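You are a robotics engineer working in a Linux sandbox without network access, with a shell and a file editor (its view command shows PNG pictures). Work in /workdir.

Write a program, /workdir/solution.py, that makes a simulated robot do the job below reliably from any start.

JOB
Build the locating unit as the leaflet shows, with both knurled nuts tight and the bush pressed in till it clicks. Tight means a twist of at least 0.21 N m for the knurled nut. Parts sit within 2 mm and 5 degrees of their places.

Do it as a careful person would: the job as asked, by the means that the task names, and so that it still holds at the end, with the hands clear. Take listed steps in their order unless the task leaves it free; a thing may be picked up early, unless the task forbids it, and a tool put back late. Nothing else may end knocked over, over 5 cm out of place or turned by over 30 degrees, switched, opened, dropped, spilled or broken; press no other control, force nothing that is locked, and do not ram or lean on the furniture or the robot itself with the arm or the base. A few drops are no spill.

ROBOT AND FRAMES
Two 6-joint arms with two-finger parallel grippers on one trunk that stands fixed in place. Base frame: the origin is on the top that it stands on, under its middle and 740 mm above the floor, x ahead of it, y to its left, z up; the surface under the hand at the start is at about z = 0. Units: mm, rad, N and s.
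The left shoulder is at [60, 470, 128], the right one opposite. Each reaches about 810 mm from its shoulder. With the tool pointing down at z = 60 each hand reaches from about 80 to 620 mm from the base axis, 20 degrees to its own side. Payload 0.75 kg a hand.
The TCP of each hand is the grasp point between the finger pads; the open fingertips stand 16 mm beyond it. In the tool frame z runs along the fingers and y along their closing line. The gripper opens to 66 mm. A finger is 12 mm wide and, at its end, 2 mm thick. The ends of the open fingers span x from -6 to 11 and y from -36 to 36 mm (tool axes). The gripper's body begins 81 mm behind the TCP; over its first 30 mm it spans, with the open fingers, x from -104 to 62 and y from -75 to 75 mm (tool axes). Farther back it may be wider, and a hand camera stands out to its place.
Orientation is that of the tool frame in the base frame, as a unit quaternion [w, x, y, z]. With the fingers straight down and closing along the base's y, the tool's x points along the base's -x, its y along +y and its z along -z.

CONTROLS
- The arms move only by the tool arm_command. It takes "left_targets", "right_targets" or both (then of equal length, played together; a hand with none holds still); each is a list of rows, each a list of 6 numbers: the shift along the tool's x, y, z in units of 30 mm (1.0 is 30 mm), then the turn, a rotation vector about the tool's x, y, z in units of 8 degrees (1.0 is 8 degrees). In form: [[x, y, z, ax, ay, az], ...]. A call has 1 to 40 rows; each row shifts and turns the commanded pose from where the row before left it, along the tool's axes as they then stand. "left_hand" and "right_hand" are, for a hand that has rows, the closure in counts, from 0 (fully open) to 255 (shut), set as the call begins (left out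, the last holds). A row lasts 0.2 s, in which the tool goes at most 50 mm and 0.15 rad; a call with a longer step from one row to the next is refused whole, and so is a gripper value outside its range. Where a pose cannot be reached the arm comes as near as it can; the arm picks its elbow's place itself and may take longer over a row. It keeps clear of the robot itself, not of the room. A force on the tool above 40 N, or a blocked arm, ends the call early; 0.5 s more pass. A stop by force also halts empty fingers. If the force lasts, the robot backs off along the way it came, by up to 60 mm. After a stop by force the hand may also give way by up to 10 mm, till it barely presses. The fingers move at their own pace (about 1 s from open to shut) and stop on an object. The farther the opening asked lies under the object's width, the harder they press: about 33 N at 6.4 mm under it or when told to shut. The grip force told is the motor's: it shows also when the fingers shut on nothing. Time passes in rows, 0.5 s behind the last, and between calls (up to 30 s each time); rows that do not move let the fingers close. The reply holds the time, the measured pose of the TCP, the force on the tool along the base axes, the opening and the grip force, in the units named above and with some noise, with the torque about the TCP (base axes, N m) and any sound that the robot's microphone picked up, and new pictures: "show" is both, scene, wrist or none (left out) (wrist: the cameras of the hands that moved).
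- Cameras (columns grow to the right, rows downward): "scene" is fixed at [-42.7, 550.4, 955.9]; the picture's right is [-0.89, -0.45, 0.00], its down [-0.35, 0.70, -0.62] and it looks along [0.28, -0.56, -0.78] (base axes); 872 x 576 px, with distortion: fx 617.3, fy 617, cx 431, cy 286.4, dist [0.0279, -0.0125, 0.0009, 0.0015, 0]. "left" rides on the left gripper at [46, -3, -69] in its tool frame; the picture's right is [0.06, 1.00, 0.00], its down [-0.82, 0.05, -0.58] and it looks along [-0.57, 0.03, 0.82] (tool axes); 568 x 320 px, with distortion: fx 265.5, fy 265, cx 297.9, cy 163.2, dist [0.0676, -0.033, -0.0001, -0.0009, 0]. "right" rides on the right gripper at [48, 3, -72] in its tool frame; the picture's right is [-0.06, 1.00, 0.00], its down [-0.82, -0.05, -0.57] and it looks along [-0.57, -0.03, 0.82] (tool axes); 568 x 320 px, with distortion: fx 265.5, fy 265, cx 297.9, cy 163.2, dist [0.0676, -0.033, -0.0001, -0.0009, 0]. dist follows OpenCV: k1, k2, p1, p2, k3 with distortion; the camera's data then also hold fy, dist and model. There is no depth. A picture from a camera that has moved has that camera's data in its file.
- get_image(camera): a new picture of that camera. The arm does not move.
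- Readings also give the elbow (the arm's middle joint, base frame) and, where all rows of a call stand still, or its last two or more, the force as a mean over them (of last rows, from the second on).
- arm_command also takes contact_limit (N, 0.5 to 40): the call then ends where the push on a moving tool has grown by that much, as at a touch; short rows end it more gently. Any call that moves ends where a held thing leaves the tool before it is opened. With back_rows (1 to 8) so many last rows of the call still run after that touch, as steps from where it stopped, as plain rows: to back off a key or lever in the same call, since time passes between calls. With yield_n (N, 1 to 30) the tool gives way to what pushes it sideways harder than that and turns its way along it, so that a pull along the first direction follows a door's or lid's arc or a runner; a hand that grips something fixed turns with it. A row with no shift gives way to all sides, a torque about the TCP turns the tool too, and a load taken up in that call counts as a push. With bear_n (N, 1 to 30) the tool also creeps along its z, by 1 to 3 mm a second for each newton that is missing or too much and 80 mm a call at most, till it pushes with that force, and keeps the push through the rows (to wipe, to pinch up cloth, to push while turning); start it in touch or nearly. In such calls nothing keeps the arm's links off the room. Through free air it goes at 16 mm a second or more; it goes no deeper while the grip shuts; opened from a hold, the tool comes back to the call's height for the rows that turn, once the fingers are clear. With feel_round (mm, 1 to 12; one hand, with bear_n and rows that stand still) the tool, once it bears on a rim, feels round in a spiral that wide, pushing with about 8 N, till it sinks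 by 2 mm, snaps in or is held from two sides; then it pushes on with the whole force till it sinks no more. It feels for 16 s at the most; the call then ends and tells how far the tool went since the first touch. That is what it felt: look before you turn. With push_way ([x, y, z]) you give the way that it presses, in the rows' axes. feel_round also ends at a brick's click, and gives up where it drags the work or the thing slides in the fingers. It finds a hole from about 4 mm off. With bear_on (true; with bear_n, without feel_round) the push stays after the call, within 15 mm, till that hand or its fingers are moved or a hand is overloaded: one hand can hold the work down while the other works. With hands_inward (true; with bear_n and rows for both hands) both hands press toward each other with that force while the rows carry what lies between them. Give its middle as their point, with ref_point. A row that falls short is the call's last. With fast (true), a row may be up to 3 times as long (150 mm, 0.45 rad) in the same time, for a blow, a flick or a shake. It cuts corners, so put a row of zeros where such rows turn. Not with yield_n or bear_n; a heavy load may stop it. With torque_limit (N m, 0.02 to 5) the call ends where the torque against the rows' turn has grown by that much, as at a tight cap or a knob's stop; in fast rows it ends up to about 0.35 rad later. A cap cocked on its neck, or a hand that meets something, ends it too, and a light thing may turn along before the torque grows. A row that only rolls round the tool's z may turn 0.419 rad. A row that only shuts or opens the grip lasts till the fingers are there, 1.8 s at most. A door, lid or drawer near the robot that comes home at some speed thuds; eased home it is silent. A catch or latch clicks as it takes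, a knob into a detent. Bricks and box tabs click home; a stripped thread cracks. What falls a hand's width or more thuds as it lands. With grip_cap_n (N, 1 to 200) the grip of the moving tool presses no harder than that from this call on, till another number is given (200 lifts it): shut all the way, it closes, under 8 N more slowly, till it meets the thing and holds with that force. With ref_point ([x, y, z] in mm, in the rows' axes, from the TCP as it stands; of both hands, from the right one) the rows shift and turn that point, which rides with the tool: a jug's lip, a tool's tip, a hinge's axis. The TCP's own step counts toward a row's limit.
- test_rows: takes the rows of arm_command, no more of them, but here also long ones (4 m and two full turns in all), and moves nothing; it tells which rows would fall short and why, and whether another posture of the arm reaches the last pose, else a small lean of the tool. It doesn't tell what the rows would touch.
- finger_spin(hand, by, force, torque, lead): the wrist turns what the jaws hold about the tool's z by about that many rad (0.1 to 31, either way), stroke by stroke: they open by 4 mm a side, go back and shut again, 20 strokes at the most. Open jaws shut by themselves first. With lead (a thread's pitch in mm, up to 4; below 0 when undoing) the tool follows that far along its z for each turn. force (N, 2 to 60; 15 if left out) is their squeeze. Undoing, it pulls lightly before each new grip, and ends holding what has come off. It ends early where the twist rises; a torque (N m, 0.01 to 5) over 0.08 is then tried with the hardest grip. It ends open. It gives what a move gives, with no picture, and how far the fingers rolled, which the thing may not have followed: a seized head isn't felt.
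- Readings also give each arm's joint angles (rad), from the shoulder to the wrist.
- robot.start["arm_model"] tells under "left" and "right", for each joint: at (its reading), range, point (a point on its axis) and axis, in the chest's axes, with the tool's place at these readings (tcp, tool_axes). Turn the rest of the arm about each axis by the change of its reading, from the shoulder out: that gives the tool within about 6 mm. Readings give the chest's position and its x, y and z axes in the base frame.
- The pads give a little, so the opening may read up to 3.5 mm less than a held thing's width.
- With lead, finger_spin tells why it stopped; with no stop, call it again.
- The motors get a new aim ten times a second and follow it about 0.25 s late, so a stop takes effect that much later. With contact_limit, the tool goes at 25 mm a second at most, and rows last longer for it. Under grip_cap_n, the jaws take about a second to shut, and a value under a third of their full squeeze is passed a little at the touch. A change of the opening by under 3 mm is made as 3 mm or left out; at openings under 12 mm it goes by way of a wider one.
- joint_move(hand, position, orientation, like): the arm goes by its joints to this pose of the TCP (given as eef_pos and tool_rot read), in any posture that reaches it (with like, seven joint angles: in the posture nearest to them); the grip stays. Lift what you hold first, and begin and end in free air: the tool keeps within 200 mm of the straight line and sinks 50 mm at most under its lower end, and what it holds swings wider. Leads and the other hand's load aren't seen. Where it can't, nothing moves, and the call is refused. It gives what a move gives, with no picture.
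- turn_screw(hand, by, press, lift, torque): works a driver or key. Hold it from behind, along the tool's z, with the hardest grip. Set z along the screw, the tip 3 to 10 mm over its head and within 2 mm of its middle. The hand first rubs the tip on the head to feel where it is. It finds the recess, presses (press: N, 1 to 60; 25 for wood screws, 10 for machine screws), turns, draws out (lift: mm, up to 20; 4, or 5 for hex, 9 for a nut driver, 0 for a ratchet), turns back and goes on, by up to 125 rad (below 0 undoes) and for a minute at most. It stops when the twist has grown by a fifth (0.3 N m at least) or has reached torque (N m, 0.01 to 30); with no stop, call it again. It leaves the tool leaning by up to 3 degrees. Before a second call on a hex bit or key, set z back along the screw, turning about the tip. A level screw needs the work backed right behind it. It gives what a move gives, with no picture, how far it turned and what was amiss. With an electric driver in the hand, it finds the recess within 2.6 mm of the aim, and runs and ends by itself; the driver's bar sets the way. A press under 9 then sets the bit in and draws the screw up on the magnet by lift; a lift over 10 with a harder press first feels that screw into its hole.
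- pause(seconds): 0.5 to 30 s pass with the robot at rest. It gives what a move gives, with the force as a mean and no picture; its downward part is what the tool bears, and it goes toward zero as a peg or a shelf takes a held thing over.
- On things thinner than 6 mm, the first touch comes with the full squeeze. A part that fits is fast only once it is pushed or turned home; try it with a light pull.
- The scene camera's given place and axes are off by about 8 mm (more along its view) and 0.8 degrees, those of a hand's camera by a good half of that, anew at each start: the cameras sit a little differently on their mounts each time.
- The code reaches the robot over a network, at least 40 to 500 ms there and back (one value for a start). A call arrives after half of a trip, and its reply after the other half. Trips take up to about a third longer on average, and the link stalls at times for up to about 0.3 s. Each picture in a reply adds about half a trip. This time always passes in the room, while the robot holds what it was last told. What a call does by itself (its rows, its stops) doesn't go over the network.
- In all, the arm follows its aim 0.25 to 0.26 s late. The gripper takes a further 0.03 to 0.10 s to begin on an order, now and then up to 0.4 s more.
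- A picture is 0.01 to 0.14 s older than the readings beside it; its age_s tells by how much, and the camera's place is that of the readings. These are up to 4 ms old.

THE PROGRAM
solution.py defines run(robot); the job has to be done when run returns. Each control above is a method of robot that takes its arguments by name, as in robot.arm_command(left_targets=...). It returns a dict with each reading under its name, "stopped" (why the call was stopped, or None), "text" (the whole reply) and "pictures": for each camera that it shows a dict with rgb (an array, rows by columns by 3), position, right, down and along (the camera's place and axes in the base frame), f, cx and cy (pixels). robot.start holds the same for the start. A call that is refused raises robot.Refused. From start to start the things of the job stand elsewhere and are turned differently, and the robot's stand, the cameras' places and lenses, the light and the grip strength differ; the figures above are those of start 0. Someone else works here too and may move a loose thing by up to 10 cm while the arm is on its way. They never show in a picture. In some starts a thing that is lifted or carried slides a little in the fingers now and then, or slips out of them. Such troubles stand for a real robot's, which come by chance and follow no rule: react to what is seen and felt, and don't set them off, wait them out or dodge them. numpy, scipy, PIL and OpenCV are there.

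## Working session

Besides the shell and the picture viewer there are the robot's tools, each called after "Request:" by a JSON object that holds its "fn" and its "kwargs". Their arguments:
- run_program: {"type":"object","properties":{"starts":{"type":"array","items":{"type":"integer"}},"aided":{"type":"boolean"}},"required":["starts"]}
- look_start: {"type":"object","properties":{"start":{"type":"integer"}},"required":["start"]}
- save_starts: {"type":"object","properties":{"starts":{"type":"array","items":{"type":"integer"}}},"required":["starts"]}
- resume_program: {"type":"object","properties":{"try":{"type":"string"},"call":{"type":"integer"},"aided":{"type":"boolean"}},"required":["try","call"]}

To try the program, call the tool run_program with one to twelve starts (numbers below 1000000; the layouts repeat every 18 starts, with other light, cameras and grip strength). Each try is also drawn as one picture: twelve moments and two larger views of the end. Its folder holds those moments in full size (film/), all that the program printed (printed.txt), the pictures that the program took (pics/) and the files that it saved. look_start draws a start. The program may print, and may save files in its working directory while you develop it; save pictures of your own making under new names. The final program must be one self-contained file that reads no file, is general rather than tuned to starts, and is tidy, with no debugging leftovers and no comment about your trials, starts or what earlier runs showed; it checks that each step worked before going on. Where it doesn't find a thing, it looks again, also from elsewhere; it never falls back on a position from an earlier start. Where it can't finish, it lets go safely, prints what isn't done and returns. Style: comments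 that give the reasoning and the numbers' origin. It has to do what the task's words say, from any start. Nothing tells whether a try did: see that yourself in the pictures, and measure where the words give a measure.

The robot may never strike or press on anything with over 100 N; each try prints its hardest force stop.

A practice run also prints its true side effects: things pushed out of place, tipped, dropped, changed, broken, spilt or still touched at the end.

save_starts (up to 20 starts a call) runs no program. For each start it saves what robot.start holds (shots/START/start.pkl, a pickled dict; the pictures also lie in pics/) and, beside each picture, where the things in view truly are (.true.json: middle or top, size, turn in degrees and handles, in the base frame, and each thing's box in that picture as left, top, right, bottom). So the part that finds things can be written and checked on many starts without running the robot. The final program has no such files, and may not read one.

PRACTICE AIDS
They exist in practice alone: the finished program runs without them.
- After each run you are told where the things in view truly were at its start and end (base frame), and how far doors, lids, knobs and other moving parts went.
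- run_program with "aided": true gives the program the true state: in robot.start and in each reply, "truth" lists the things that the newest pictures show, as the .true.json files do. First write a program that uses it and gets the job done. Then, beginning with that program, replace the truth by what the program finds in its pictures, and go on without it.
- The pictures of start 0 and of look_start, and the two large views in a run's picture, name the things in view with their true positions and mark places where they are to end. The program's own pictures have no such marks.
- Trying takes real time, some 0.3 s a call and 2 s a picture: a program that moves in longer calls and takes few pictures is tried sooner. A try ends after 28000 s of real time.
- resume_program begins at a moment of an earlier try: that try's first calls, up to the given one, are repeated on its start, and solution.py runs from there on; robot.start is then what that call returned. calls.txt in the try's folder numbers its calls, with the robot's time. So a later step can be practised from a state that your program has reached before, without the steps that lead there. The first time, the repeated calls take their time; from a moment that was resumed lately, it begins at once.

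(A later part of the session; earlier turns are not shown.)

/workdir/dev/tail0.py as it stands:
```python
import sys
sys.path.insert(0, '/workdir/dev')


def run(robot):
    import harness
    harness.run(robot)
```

```bash
cd /workdir; wc -l src/*.py dev/*.py; cat build.sh
```

```text
   111 src/a_geometry.py
   176 src/b_shapes.py
   202 src/c_vision.py
   263 src/d_world.py
   264 src/e_arm.py
   121 src/f_plan.py
   505 src/g_job.py
  1642 dev/S.py
    20 dev/cfg.py
    27 dev/dbg.py
    43 dev/dims.py
    20 dev/ds.py
     8 dev/ed.py
    32 dev/est.py
    27 dev/ex.py
    70 dev/fit.py
   104 dev/harness.py
    14 dev/jq.py
    64 dev/kin.py
    13 dev/lg.py
    33 dev/mkdata.py
    73 dev/mock.py
    11 dev/ov.py
    11 dev/ovs.py
     7 dev/tail0.py
  3861 total
#!/bin/bash
# build.sh: joins src/*.py into dev/S.py and solution.py; "build.sh dev" puts the dev harness into solution.py instead
cd /workdir; cat src/[a-z]_*.py > dev/S.py
if [ -n "$1" ]; then cp dev/tail0.py solution.py; else cp dev/S.py solution.py; fi
python -c "import ast;ast.parse(open('dev/S.py').read())"
```

```bash
cd /workdir; cat src/a_geometry.py src/b_shapes.py src/c_vision.py
```

```text
"""Builds the locating unit: dowels, riser, blue and red shim, retainer, washers, nuts, bush, ring, pin.

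The arms' readings are off by several degrees while the fits have a few tenths of a millimetre of play, so
everything rests on the cameras. Each thing has a small model whose edges are fitted to the pictures, and one
Kalman filter holds the poses of all things together with the errors of the joints and of the camera mounts.
Before a part is put in, the part and its seat are measured in the same picture, where those errors cancel.

Units are mm, rad and N. A pose is a 4 x 4 matrix; a twist is a shift followed by a rotation vector.
"""
import itertools
from functools import cached_property

import cv2
import numpy as np

DEG = np.pi / 180
HANDS = ('left', 'right')


# ---------------------------------------------------------------------------------------------- rigid motions

def rot_y(angle):
    c, s = np.cos(angle), np.sin(angle)
    return np.stack([c, 0 * c, s, 0 * c, 1 + 0 * c, 0 * c, -s, 0 * c, c], -1).reshape(np.shape(c) + (3, 3))


def rot_z(angle):
    c, s = np.cos(angle), np.sin(angle)
    return np.stack([c, -s, 0 * c, s, c, 0 * c, 0 * c, 0 * c, 1 + 0 * c], -1).reshape(np.shape(c) + (3, 3))


def pose(place=(0, 0, 0), rotation=np.eye(3)):
    matrix = np.eye(4)
    matrix[:3, :3], matrix[:3, 3] = rotation, place
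    return matrix


def inverse(matrix):
    return pose(-matrix[:3, :3].T @ matrix[:3, 3], matrix[:3, :3].T)


def apply(matrix, points):
    return np.asarray(points, float) @ matrix[:3, :3].T + matrix[:3, 3]


def raised(matrix, height):
    return pose((0, 0, height)) @ matrix


def moved(matrix, twist):
    """The pose after a twist along its own axes."""
    return matrix @ pose(twist[:3], cv2.Rodrigues(np.array(twist[3:], float))[0])


def between(first, second):
    """The twist that takes the first pose to the second."""
    step = inverse(first) @ second
    return np.r_[step[:3, 3], cv2.Rodrigues(step[:3, :3].copy())[0].ravel()]


def adjoint(matrix):
    """Carries a small twist from a pose's own axes to those of its parent."""
    result = np.zeros((6, 6))
    result[:3, :3] = result[3:, 3:] = matrix[:3, :3]
    result[:3, 3:] = np.cross(matrix[:3, 3], matrix[:3, :3].T).T
    return result


def heading(vector):
    return np.arctan2(vector[1], vector[0])


def unit(vectors):
    return vectors / (np.linalg.norm(vectors, axis=-1, keepdims=True) + 1e-12)


# ---------------------------------------------------------------------------------------------- the arms' build

DOWN = np.diag([-1.0, 1.0, -1.0])
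SHOULDER = {'left': np.array([60.0, 470.0, 128.0]), 'right': np.array([60.0, -470.0, 128.0])}
# From robot.start['arm_model']: the elbow lies 300 mm along and 60 mm off the upper arm, the wrist 300 mm
# farther on, and the TCP 199.7 mm beyond the wrist.
UPPER_ARM, ELBOW_OFFSET, FOREARM, HAND = np.hypot(300, 60), np.arctan2(60, 300), 300.0, 199.7


def links(hand, q):
    """Each joint's axis and a point on it (waist, shoulder, elbow, forearm, pitch, roll), and the tool's pose."""
    waist = rot_z(q[0])
    elbow = SHOULDER[hand] + (waist @ rot_y(q[1] + ELBOW_OFFSET))[:, 2] * UPPER_ARM
    forearm = waist @ rot_y(q[1] + q[2]) @ rot_z(q[3])
    wrist = elbow + forearm[:, 2] * FOREARM
    tool = forearm @ rot_y(q[4]) @ rot_z(q[5])
    axes = np.array([waist[:, 2], waist[:, 1], waist[:, 1], forearm[:, 2], forearm[:, 1], tool[:, 2]])
    points = np.array([SHOULDER[hand], SHOULDER[hand], elbow, wrist, wrist, wrist])
    return axes, points, pose(wrist + tool[:, 2] * HAND, tool)


def forward(hand, q):
    return links(hand, q)[2]


def joints_for(hand, tool):
    """Joint angles for a tool pose or an array of them, elbow up. Beyond the reach the arm is stretched out toward it."""
    x, y, z = np.moveaxis(tool[..., :3, 3] - tool[..., :3, 2] * HAND - SHOULDER[hand], -1, 0)
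    bend = np.arccos(np.clip((x * x + y * y + z * z - UPPER_ARM ** 2 - FOREARM ** 2) / (2 * UPPER_ARM * FOREARM), -1, 1))
    upper = np.arctan2(np.hypot(x, y), z) - np.arctan2(FOREARM * np.sin(bend), UPPER_ARM + FOREARM * np.cos(bend))
    rest = (rot_z(np.arctan2(y, x)) @ rot_y(upper + bend)).swapaxes(-1, -2) @ tool[..., :3, :3]
    return np.stack([np.arctan2(y, x), upper - ELBOW_OFFSET, bend + ELBOW_OFFSET, np.arctan2(rest[..., 1, 2], rest[..., 0, 2]),
                     np.arccos(np.clip(rest[..., 2, 2], -1, 1)), np.arctan2(rest[..., 2, 1], -rest[..., 2, 0])], -1)


# ---------------------------------------------------------------------------------------------- models of the things

def line(start, end, spacing=3.5):
    """Edge samples, each a point and a tangent."""
    start, end = np.array(start, float), np.array(end, float)
    count = max(2, round(np.linalg.norm(end - start) / spacing))
    along = (np.arange(count)[:, None] + 0.5) / count
    return np.c_[start + along * (end - start), np.tile(unit(end - start), (count, 1))]


def outline(corners, spacing=3.5):
    return np.vstack([line(a, b, spacing) for a, b in zip(corners, corners[1:] + corners[:1])])


def rectangle(half_x, half_y, z, x=0, spacing=3.5):
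    return outline([(x + i * half_x, j * half_y, z) for i, j in ((-1, -1), (1, -1), (1, 1), (-1, 1))], spacing)


def circle(radius, z, x=0, y=0):
    angles = np.linspace(0, 2 * np.pi, max(16, round(3 * radius)), endpoint=False)
    c, s = np.cos(angles), np.sin(angles)
    return np.c_[x + radius * c, y + radius * s, z + 0 * c, -s, c, 0 * c]


def block(half_x, half_y, height, x=0):
    """A solid: its middle's pose, its half sizes, and whether it is round about its z."""
    return pose((x, 0, height / 2)), (half_x, half_y, height / 2), False


def cylinder(radius, bottom, top, x=0, y=0):
    return pose((x, y, (bottom + top) / 2)), (radius, radius, (top - bottom) / 2), True


class Solids:
    """Blocks and cylinders, for lines of sight and for distances."""

    def __init__(self, solids):
        self.inverses = np.array([inverse(middle) for middle, _, _ in solids]).reshape(-1, 4, 4)
        self.halves = np.array([half for _, half, _ in solids], float).reshape(-1, 1, 3)
        self.round = np.array([is_round for _, _, is_round in solids], bool).reshape(-1, 1)

    def _local(self, points):
        return points @ self.inverses[:, :3, :3].transpose(0, 2, 1) + self.inverses[:, None, :3, 3]

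    def hide(self, points, eye):
        """Which points are hidden from the eye. The solids are shrunk a little, so their own edges are not."""
        half = self.halves - 0.5
        start = self._local(points)
        way = self._local(eye[None]) - start + 1e-9
        one, other = (-half - start) / way, (half - start) / way
        enter, leave = np.minimum(one, other).max(2), np.maximum(one, other).min(2)
        square = (way[..., :2] ** 2).sum(2)
        nearest = -(start[..., :2] * way[..., :2]).sum(2) / square
        chord = np.sqrt(np.maximum(nearest ** 2 - ((start[..., :2] ** 2).sum(2) - half[..., 0] ** 2) / square, 0))
        enter = np.where(self.round, np.maximum(enter, nearest - chord), enter)
        leave = np.where(self.round, np.minimum(leave, nearest + chord), leave)
        return (np.minimum(leave, 1) > np.maximum(enter, 0)).any(0)

    def distance(self, points):
        """From each point to the nearest solid; below zero inside."""
        local = self._local(points)
        out = np.abs(local) - self.halves
        radial = np.hypot(local[..., 0], local[..., 1]) - self.halves[..., 0]
        out[..., 0] = np.where(self.round, radial, out[..., 0])
        out[..., 1] = np.where(self.round, -1e3, out[..., 1])
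        return (np.linalg.norm(np.maximum(out, 0), axis=2) + np.minimum(out.max(2), 0)).min(0, initial=1e3)


class Shape:
    """A thing's solids, edges and colour, with the origin in the middle of its underside.

    turned holds (x, y, profile of radii and heights) of its round portions, whose outline depends on the view;
    skin holds points that show its colour, beside points that don't; period is the turn after which it looks
    alike (0 if it is round); contrast scales how strong an edge has to be.
    """

    def __init__(self, solids=(), edges=(), turned=(), skin=(), beside=(), colour=None, period=0.0, contrast=1.0):
        self.solids, self.colour, self.period, self.contrast = list(solids), colour, period, contrast
        self.fixed_edges = np.vstack([np.zeros((0, 6)), *edges])
        self.skin, self.beside = (np.vstack([np.zeros((0, 6)), *samples])[:, :3] for samples in (skin, beside))
        flanks = [np.zeros((0, 5))]
        for x, y, profile in turned:
            for (r0, z0), (r1, z1) in zip(profile, profile[1:]):
                if z1 > z0:
                    self.solids.append(cylinder(min(r0, r1), z0, z1, x, y))
                    flanks += [[x, y, r, z, (r1 - r0) / (z1 - z0)] for r, _, z, *_ in line((r0, 0, z0), (r1, 0, z1), 2.2)]
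        self.flanks = np.vstack(flanks)
        self.body = Solids(self.solids)
        self.height = max([middle[2, 3] + half[2] for middle, half, _ in self.solids], default=0)
        self.radius = np.linalg.norm(self.fixed_edges[:, :2], axis=1).max(initial=0)

    def edges(self, eye):
        """The edge samples that the thing itself doesn't hide from an eye given in its own frame.

        A last column is 1 for a true edge and 0 for the outline of a round flank.
        """
        x, y, radius, z, slope = self.flanks.T
        grazing = (radius + slope * (eye[2] - z)) / (np.hypot(eye[0] - x, eye[1] - y) + 1e-9)
        samples = [np.c_[self.fixed_edges, np.ones(len(self.fixed_edges))]]
        for side in (-1, 1):
            angle = np.arctan2(eye[1] - y, eye[0] - x) + side * np.arccos(np.clip(grazing, -1, 1))
            c, s = np.cos(angle), np.sin(angle)
            samples.append(np.c_[x + radius * c, y + radius * s, z, slope * c, slope * s, 1 + 0 * c, 0 * c][abs(grazing) < 0.9])
        samples = np.vstack(samples)
        return samples[~self.body.hide(samples[:, :3], eye)]


def plate(thickness, colour, marks=()):
    """The plates are 124 x 40 mm, with holes for the studs and the dowels."""
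    holes = [circle(radius, thickness, side * x) for side in (-1, 1) for x, radius in ((STUD_Y, 5.7), (DOWEL_Y, 6.3))]
    corners = [line((x, y, 0), (x, y, thickness)) for x in (-61.9, 61.9) for y in (-19.9, 19.9)]
    return Shape([block(62, 20, thickness)], [rectangle(62, 20, thickness), rectangle(61.5, 19.5, 0), *corners, *holes, *marks],
                 skin=[line((-60, y, thickness), (60, y, thickness), 10) for y in (-14, 14)], colour=colour, period=np.pi)


def round_part(profile, rims, skin, colour):
    return Shape(edges=[circle(*rim) for rim in rims], turned=[(0, 0, profile)],
                 skin=[circle(*ring) for ring in skin], colour=colour)


def leaflet():
    """A sheet of 421 x 303 mm leaning back by 30 degrees on a prop; the origin is under the sheet's middle."""
    sheet, prop = pose((-76, 0, 2), rot_y(30 * DEG)), pose((117, 0, 0), rot_y(-9 * DEG))
    face = [tuple(corner) for corner in apply(sheet, [(0, -210.5, 0), (0, 210.5, 0), (0, 210.5, 303), (0, -210.5, 303)])]
    slabs = [(sheet @ pose((10, 0, 151)), (10, 210, 151), False), (prop @ pose((-10, 0, 132)), (10, 210, 132), False)]
    return Shape(slabs, [outline(face, 9)], colour='white', period=2 * np.pi, contrast=1.5, beside=[line((-95, -200, 0), (-95, 200, 0), 20)],
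                 skin=[line(*apply(sheet, [(-1, -200, up), (-1, 200, up)]), 40) for up in (30, 120, 210, 285)])


# All sizes were measured by fitting these models to close pictures from many sides.
BASE_TOP, BOARD_TOP, RAIL_TOP, STUD_TOP = 24.0, 22.0, 20.0, 90.0
DOWEL_Y, STUD_Y = 26.0, 48.0
SHAPES = {
    'base': Shape([block(54.5, 89.5, BASE_TOP)],
                  [rectangle(54.3, 89.2, BASE_TOP), rectangle(54.6, 89.5, 0, spacing=7), rectangle(6.9, 45, BASE_TOP, -42.1)]
                  + [circle(6.5, BASE_TOP, 0, y) for y in (-DOWEL_Y, DOWEL_Y)]
                  + [circle(3.9, STUD_TOP, 0, y) for y in (-STUD_Y, STUD_Y)]
                  + [circle(5, 28.3, x, y) for x in (-41, 41) for y in (-76, 76)],
                  turned=[(0, y, [(4.8, BASE_TOP), (4.8, STUD_TOP)]) for y in (-STUD_Y, STUD_Y)],
                  skin=[rectangle(27, 82, BASE_TOP, spacing=15), line((48, -60, BASE_TOP), (48, 60, BASE_TOP), 15)],
                  colour='steel', period=2 * np.pi),
    'board': Shape([block(130, 75, BOARD_TOP)], [rectangle(129.6, 74.6, BOARD_TOP, spacing=6), rectangle(129.6, 74.4, 0, spacing=12)],
                   skin=[rectangle(122, 67, BOARD_TOP, spacing=25), line((-100, 0, BOARD_TOP), (100, 0, BOARD_TOP), 25)],
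                   beside=[rectangle(145, 90, 0, spacing=25)], colour='white', period=np.pi),
    'leaflet': leaflet(),
    'rails': Shape([block(5, 38, RAIL_TOP, x) for x in (-33, 33)]),
    'riser': plate(30, 'yellow'),
    'blue shim': plate(5, 'blue'),
    'green shim': plate(4, 'green'),
    'red shim': plate(3, 'red'),
    'retainer': plate(14, 'black', [circle(11.5, 14), circle(14.85, 14.5), circle(18, 14.5)]),
    'dowel': round_part([(5.9, 0), (5.9, 65)], [(5.9, 1), (4.9, 65)], [(6, 35), (6, 55)], 'steel'),
    'washer': round_part([(12.8, 0), (12.8, 4)], [(12.8, 0.5), (12.7, 3.9), (5.7, 4)], [(9.5, 4)], 'steel'),
    'nut': round_part([(11, 0), (11, 7), (15.05, 7), (15.05, 20)], [(15.05, 7), (14.7, 20), (5.4, 20)], [(10, 20), (15.1, 13)], 'black'),
    'bush': round_part([(11.3, 0), (11.3, 13.5), (13.8, 13.5), (13.8, 17)], [(11.3, 1.2), (13.7, 17), (8.5, 17)],
                       [(11, 17), (11.3, 6)], 'brass'),
    'ring': round_part([(16.9, 0), (16.9, 12)], [(16.85, 0), (16.85, 11.7), (8.4, 11.7)], [(12.7, 12)], 'orange'),
    'pin': round_part([(7.7, 0), (7.7, 27), (11.45, 27), (11.45, 56), (9, 66), (4, 74)], [(7.7, 0), (11.45, 27), (4, 74)],
                      [(11.45, 45), (10.2, 61), (6.5, 70)], 'polished'),
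}
# The robot's own stand: the camera mast at the origin, and each arm's foot plate and turret.
STAND = [cylinder(50, 0, 50), cylinder(35, 50, 400, -10)] + [
    cylinder(radius, 0, top, *SHOULDER[hand][:2]) for hand in HANDS for radius, top in ((105, 15), (70, 130))]


def finger_outline(width, side):
    """A finger as its hand's camera sees it (tool frame): down its back, round its tip and up its inner edge."""
    corners = np.array([(14.79, 14.87, -15), (9.01, 2.17, 14), (7.5, 0, 15.35), (0, 0, 15.1), (-1.38, 0, 14), (-21.18, 5.53, -40)])
    return (corners + (0, width / 2, 0)) * (1, side, 1)


def fingers(width):
    outlines = [finger_outline(width, side) for side in (-1, 1)]
    return Shape(edges=[line(corners[i], corners[i + 1], 1.5) for corners in outlines for i in (0, 2, 4)], contrast=4)


# ---------------------------------------------------------------------------------------------- pictures

# Ranges of log(red / green), log(blue / green) and log(green), each less that of the wooden top in the same
# camera, which takes out the light and the colour cast. They were read off the things in many pictures.
COLOURS = {
    'wood': ((-0.05, 0.07), (-0.1, 0.06), (-0.6, 0.4)),
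    'white': ((-0.26, -0.12), (0.17, 0.36), (-0.25, 1.0)),
    'steel': ((-0.3, -0.12), (0.19, 0.45), (-0.5, 1.0)),
    'polished': ((-0.3, 0.02), (0.0, 0.45), (-0.8, 0.8)),
    'black': ((-0.32, -0.08), (0.17, 0.5), (-2.5, -0.2)),
    'yellow': ((-0.18, 0.1), (-2.0, -0.38), (-0.1, 0.8)),
    'brass': ((-0.2, 0.1), (-2.0, 0.3), (-0.8, 0.9)),
    'orange': ((0.22, 0.8), (-1.0, 0.05), (-0.6, 0.5)),
    'red': ((0.38, 1.5), (0.17, 0.5), (-1.3, 0.3)),
    'green': ((-1.8, -0.65), (-0.4, 0.25), (-0.6, 0.6)),
    'blue': ((-1.5, -0.5), (0.68, 1.4), (-1.0, 0.4)),
}


def sample(image, pixels, how=cv2.INTER_LINEAR):
    pixels = pixels.astype(np.float32)
    return cv2.remap(image, pixels[..., 0], pixels[..., 1], how)


class View:
    """A picture freed of its distortion. Poses are given in the camera's frame."""

    def __init__(self, picture, camera):
        self.camera = camera
        self.focal, self.centre = np.array([picture['f'], picture['fy']]), np.array([picture['cx'], picture['cy']])
        matrix = np.array([[self.focal[0], 0, self.centre[0]], [0, self.focal[1], self.centre[1]], [0, 0, 1]])
        height, width = picture['rgb'].shape[:2]
        u, v = cv2.initUndistortRectifyMap(matrix, np.array(picture['dist'], float), None, matrix, (width, height), cv2.CV_32F)
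        straight = cv2.remap(picture['rgb'].astype(np.float32), u, v, cv2.INTER_CUBIC, borderMode=cv2.BORDER_REPLICATE)
        self.image = np.maximum(cv2.GaussianBlur(straight, (0, 0), 0.7), 0)
        self.valid = ((u > 2) & (u < width - 3) & (v > 2) & (v < height - 3)).astype(np.uint8)
        self.valid[[0, -1]] = self.valid[:, [0, -1]] = 0
        self.frame = self.valid.copy()
        # Slopes are taken as a share of the brightness around, so that an edge in the shade counts as well.
        self.brightness = cv2.GaussianBlur(self.image.mean(2), (0, 0), 4) + 40
        self.slopes = [cv2.Sobel(self.image, -1, i, 1 - i, scale=1 / 8) for i in (1, 0)]
        self.wood = np.zeros(3)
        self.likeness = {}

    def project(self, points):
        return points[..., :2] / np.maximum(points[..., 2:], 1) * self.focal + self.centre

    def shows(self, points):
        pixels = np.clip(self.project(points).round(), 0, np.array(self.valid.shape[::-1]) - 1).astype(int)
        return (self.valid[pixels[..., 1], pixels[..., 0]] > 0) & (points[..., 2] > 20)

    def normals(self, points, tangents):
        along = unit(self.project(points + 0.1 * tangents) - self.project(points))
        return np.c_[-along[:, 1], along[:, 0]]

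    def with_fingers(self):
        self.valid = self.frame.copy()
        return self

    def mask_fingers(self, tool, width):
        self.with_fingers()
        self.likeness = {}
        self.__dict__.pop('ridges', None)
        for side in (-1, 1):
            corners = self.project(apply(tool, finger_outline(width, side)))
            # Behind its tapered end a finger widens and fills the picture's lower corner.
            back = corners[0] + 0.15 * (corners[0] - corners[1])
            beyond = [corners[-1] + 3 * (corners[-1] - corners[-2]), (back[0] + side * 900, 2000), back + (side * 900, -150), back]
            polygon = [np.vstack([corners, beyond]).round().astype(np.int32)]
            cv2.fillPoly(self.valid, polygon, 0)
            cv2.polylines(self.valid, polygon, True, 0, 7)

    @cached_property
    def tints(self):
        red, green, blue = np.log(self.image + 10).transpose(2, 0, 1)
        return np.dstack([red - green, blue - green, green])

    def like(self, colour):
        """How well each pixel fits a colour, from 0 to 1."""
        if colour not in self.likeness:
            low, high = np.array(COLOURS[colour]).T + self.wood
            outside = np.maximum(np.maximum(low - self.tints, self.tints - high), 0) / (0.06, 0.08, 0.15)
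            self.likeness[colour] = (np.exp(-0.5 * (outside ** 2).sum(2)) * self.valid).astype(np.float32)
        return self.likeness[colour]

    @staticmethod
    def strength(contrast):
        """Grain and noise stay under about 1.5 % of the brightness a pixel; 5 % is a clear edge."""
        return np.clip((contrast - 0.015) / 0.035, 0, 1)

    @cached_property
    def ridges(self):
        """Thin edges as vectors at twice their angle, so that clutter of all directions sums to nothing."""
        across, down = self.slopes
        double = np.dstack([(across ** 2 - down ** 2).sum(2), 2 * (across * down).sum(2)])
        size = np.sqrt(np.linalg.norm(double, axis=2))
        angle = 0.5 * np.arctan2(double[..., 1], double[..., 0])
        grid, step = np.dstack(np.indices(size.shape)[::-1]), np.dstack([np.cos(angle), np.sin(angle)])
        crest = (size >= sample(size, grid + step)) & (size > sample(size, grid - step))
        return (unit(double) * (self.strength(size / self.brightness) * crest * self.valid)[..., None]).astype(np.float32)

    def crossings(self, pixels, normals, reach, contrast):
        """The edges met along each normal: their offsets in pixels and their strengths."""
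        offsets = np.arange(-reach, reach + 0.1, 0.5)
        path = pixels[:, None] + offsets[:, None] * normals[:, None]
        across, down = (sample(slope, path, cv2.INTER_CUBIC) for slope in self.slopes)
        nx, ny = normals.T[:, :, None, None]
        size, skew = np.linalg.norm(across * nx + down * ny, axis=2), np.linalg.norm(across * ny - down * nx, axis=2)
        before, here, after = size[:, :-2], size[:, 1:-1], size[:, 2:]
        crest = (here > before) & (here >= after) & (here > 1.6 * skew[:, 1:-1])
        crest &= sample(self.valid, path[:, 1:-1], cv2.INTER_NEAREST) > 0
        peak = np.clip(0.25 * (before - after) / np.minimum(before - 2 * here + after, -1e-6), -0.5, 0.5)
        return offsets[1:-1] + peak, crest * self.strength(here / contrast / np.maximum(sample(self.brightness, path[:, 1:-1]), 40))


class Match:
    """A shape fitted to the edges in a view.

    It starts from one pose and is held near the expected one by that pose's covariance. The outcome: pose,
    information (what the picture alone tells about it), seen (the share of its edges in sight), quality (the
    share of those that were found), rims (the same without the flanks, which fit as well when the thing slides
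    along them) and colour (how well its skin has the right one).
    """

    def __init__(self, view, shape, start, expected, covariance, others, reach):
        self.view, self.shape, self.pose = view, shape, start
        self.seen = self.quality = self.rims = self.colour = self.strain = self.rest = 0.0
        firmness = np.linalg.inv(covariance)
        # Each sample is drawn to the edges near it; "near" narrows from the reach down to under a pixel.
        for widths in np.geomspace(reach / 2, 0.7, 12).reshape(4, 3):
            samples = shape.edges(inverse(self.pose)[:3, 3])
            in_sight = self._in_sight(samples[:, :3], others)
            self.seen, samples = in_sight.sum() / max(len(samples), 1), samples[in_sight]
            if len(samples) < 12:
                self.seen = 0.0
                return
            points, rotation = apply(self.pose, samples[:, :3]), self.pose[:3, :3]
            pixels, normals = view.project(points), view.normals(points, samples[:, 3:6] @ rotation.T)
            pull = normals * view.focal / points[:, 2:]
            pull = np.c_[pull, -(pull * points[:, :2]).sum(1) / points[:, 2]] @ rotation
            jacobian = np.c_[pull, np.cross(samples[:, :3], pull)]
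            offsets, strengths = view.crossings(pixels, normals, np.ceil(2 * widths[0]) + 1, shape.contrast)
            # Neighbouring samples err alike, so all together count as 40 at most, of half a pixel each.
            trust = min(1, 40 / len(samples), len(np.unique(pixels // 3, axis=0)) / len(samples)) / 0.5 ** 2
            step, strain = np.zeros(6), between(expected, self.pose)
            for width in np.repeat(widths, 2):
                near = strengths * np.exp(-0.5 * ((offsets - (jacobian @ step)[:, None]) / width) ** 2)
                total = near.sum(1) + 1e-9
                weighted = jacobian.T * (trust * total / (total + 0.25))
                self.information, pull = weighted @ jacobian, weighted @ ((near * offsets).sum(1) / total)
                step = np.linalg.solve(self.information + firmness, pull - firmness @ strain)
            self.pose, self.pull = moved(self.pose, step), pull - self.information @ step
        found = (strengths * (abs(offsets - (jacobian @ step)[:, None]) < 1.0)).max(1)
        self.quality, self.rims = found.mean(), found @ samples[:, 6] / max(samples[:, 6].sum(), 1)
        self.strain = np.sqrt((strain + step) @ firmness @ (strain + step))
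        self.colour = self._likeness(shape.skin, others, 1) * (1 - self._likeness(shape.beside, others, 0))

    def _likeness(self, points, others, unseen):
        points = points[~self.shape.body.hide(points, inverse(self.pose)[:3, 3])]
        points = apply(self.pose, points[self._in_sight(points, others)])
        return sample(self.view.like(self.shape.colour), self.view.project(points)[None]).mean() if len(points) else unseen

    @property
    def merit(self):
        return (self.quality + self.rims) / 2 * (0.5 + 0.5 * self.colour) * min(1, 0.5 + self.seen) - 0.01 * self.strain

    @property
    def convincing(self):
        return self.seen > 0.15 and self.quality > 0.5 and self.colour > 0.4 and self.strain < 6

    def _in_sight(self, points, others):
        points = apply(self.pose, points)
        return self.view.shows(points) & ~others.hide(points, np.zeros(3))


def best_shifts(view, shape, starts, plane, radius):
    """Slides each start pose over a disc in a plane (two unit vectors); gives (score, pose), the best first."""
    pixel = max(starts[0][2, 3], 50) / view.focal[0]
    blur = float(np.clip(radius / pixel / 8, 1.5, 5).round(0))
    key = ('ridges', blur)
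    if key not in view.likeness:
        view.likeness[key] = cv2.GaussianBlur(view.ridges, (0, 0), blur) * np.float32(2.5 * blur)
    steps = np.arange(-radius, radius + 1e-6, radius / np.ceil(radius / (1.4 * blur * pixel)))
    shifts = np.array([(a, b) for a in steps for b in steps if np.hypot(a, b) <= radius + 1e-6]) @ plane
    found = []
    for start in starts:
        eye = inverse(start)[:3, 3]
        samples = shape.edges(eye)
        samples = samples[::len(samples) // 130 + 1]
        points = apply(start, samples[:, :3])
        nx, ny = view.normals(points, samples[:, 3:6] @ start[:3, :3].T).T
        ridges = sample(view.likeness[key], view.project(points + shifts[:, None]))
        scores = np.minimum(ridges[..., 0] * (nx * nx - ny * ny) + ridges[..., 1] * 2 * nx * ny, 1).mean(1)
        skin = apply(start, shape.skin[~shape.body.hide(shape.skin, eye)])
        if len(skin):
            scores *= 0.2 + sample(view.like(shape.colour), view.project(skin + shifts[:, None])).mean(1)
        if len(shape.beside):
            scores *= 1 - sample(view.like(shape.colour), view.project(apply(start, shape.beside) + shifts[:, None])).mean(1)
        found.append((scores.max(), pose(shifts[scores.argmax()]) @ start))
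    return sorted(found, key=lambda entry: -entry[0])
```

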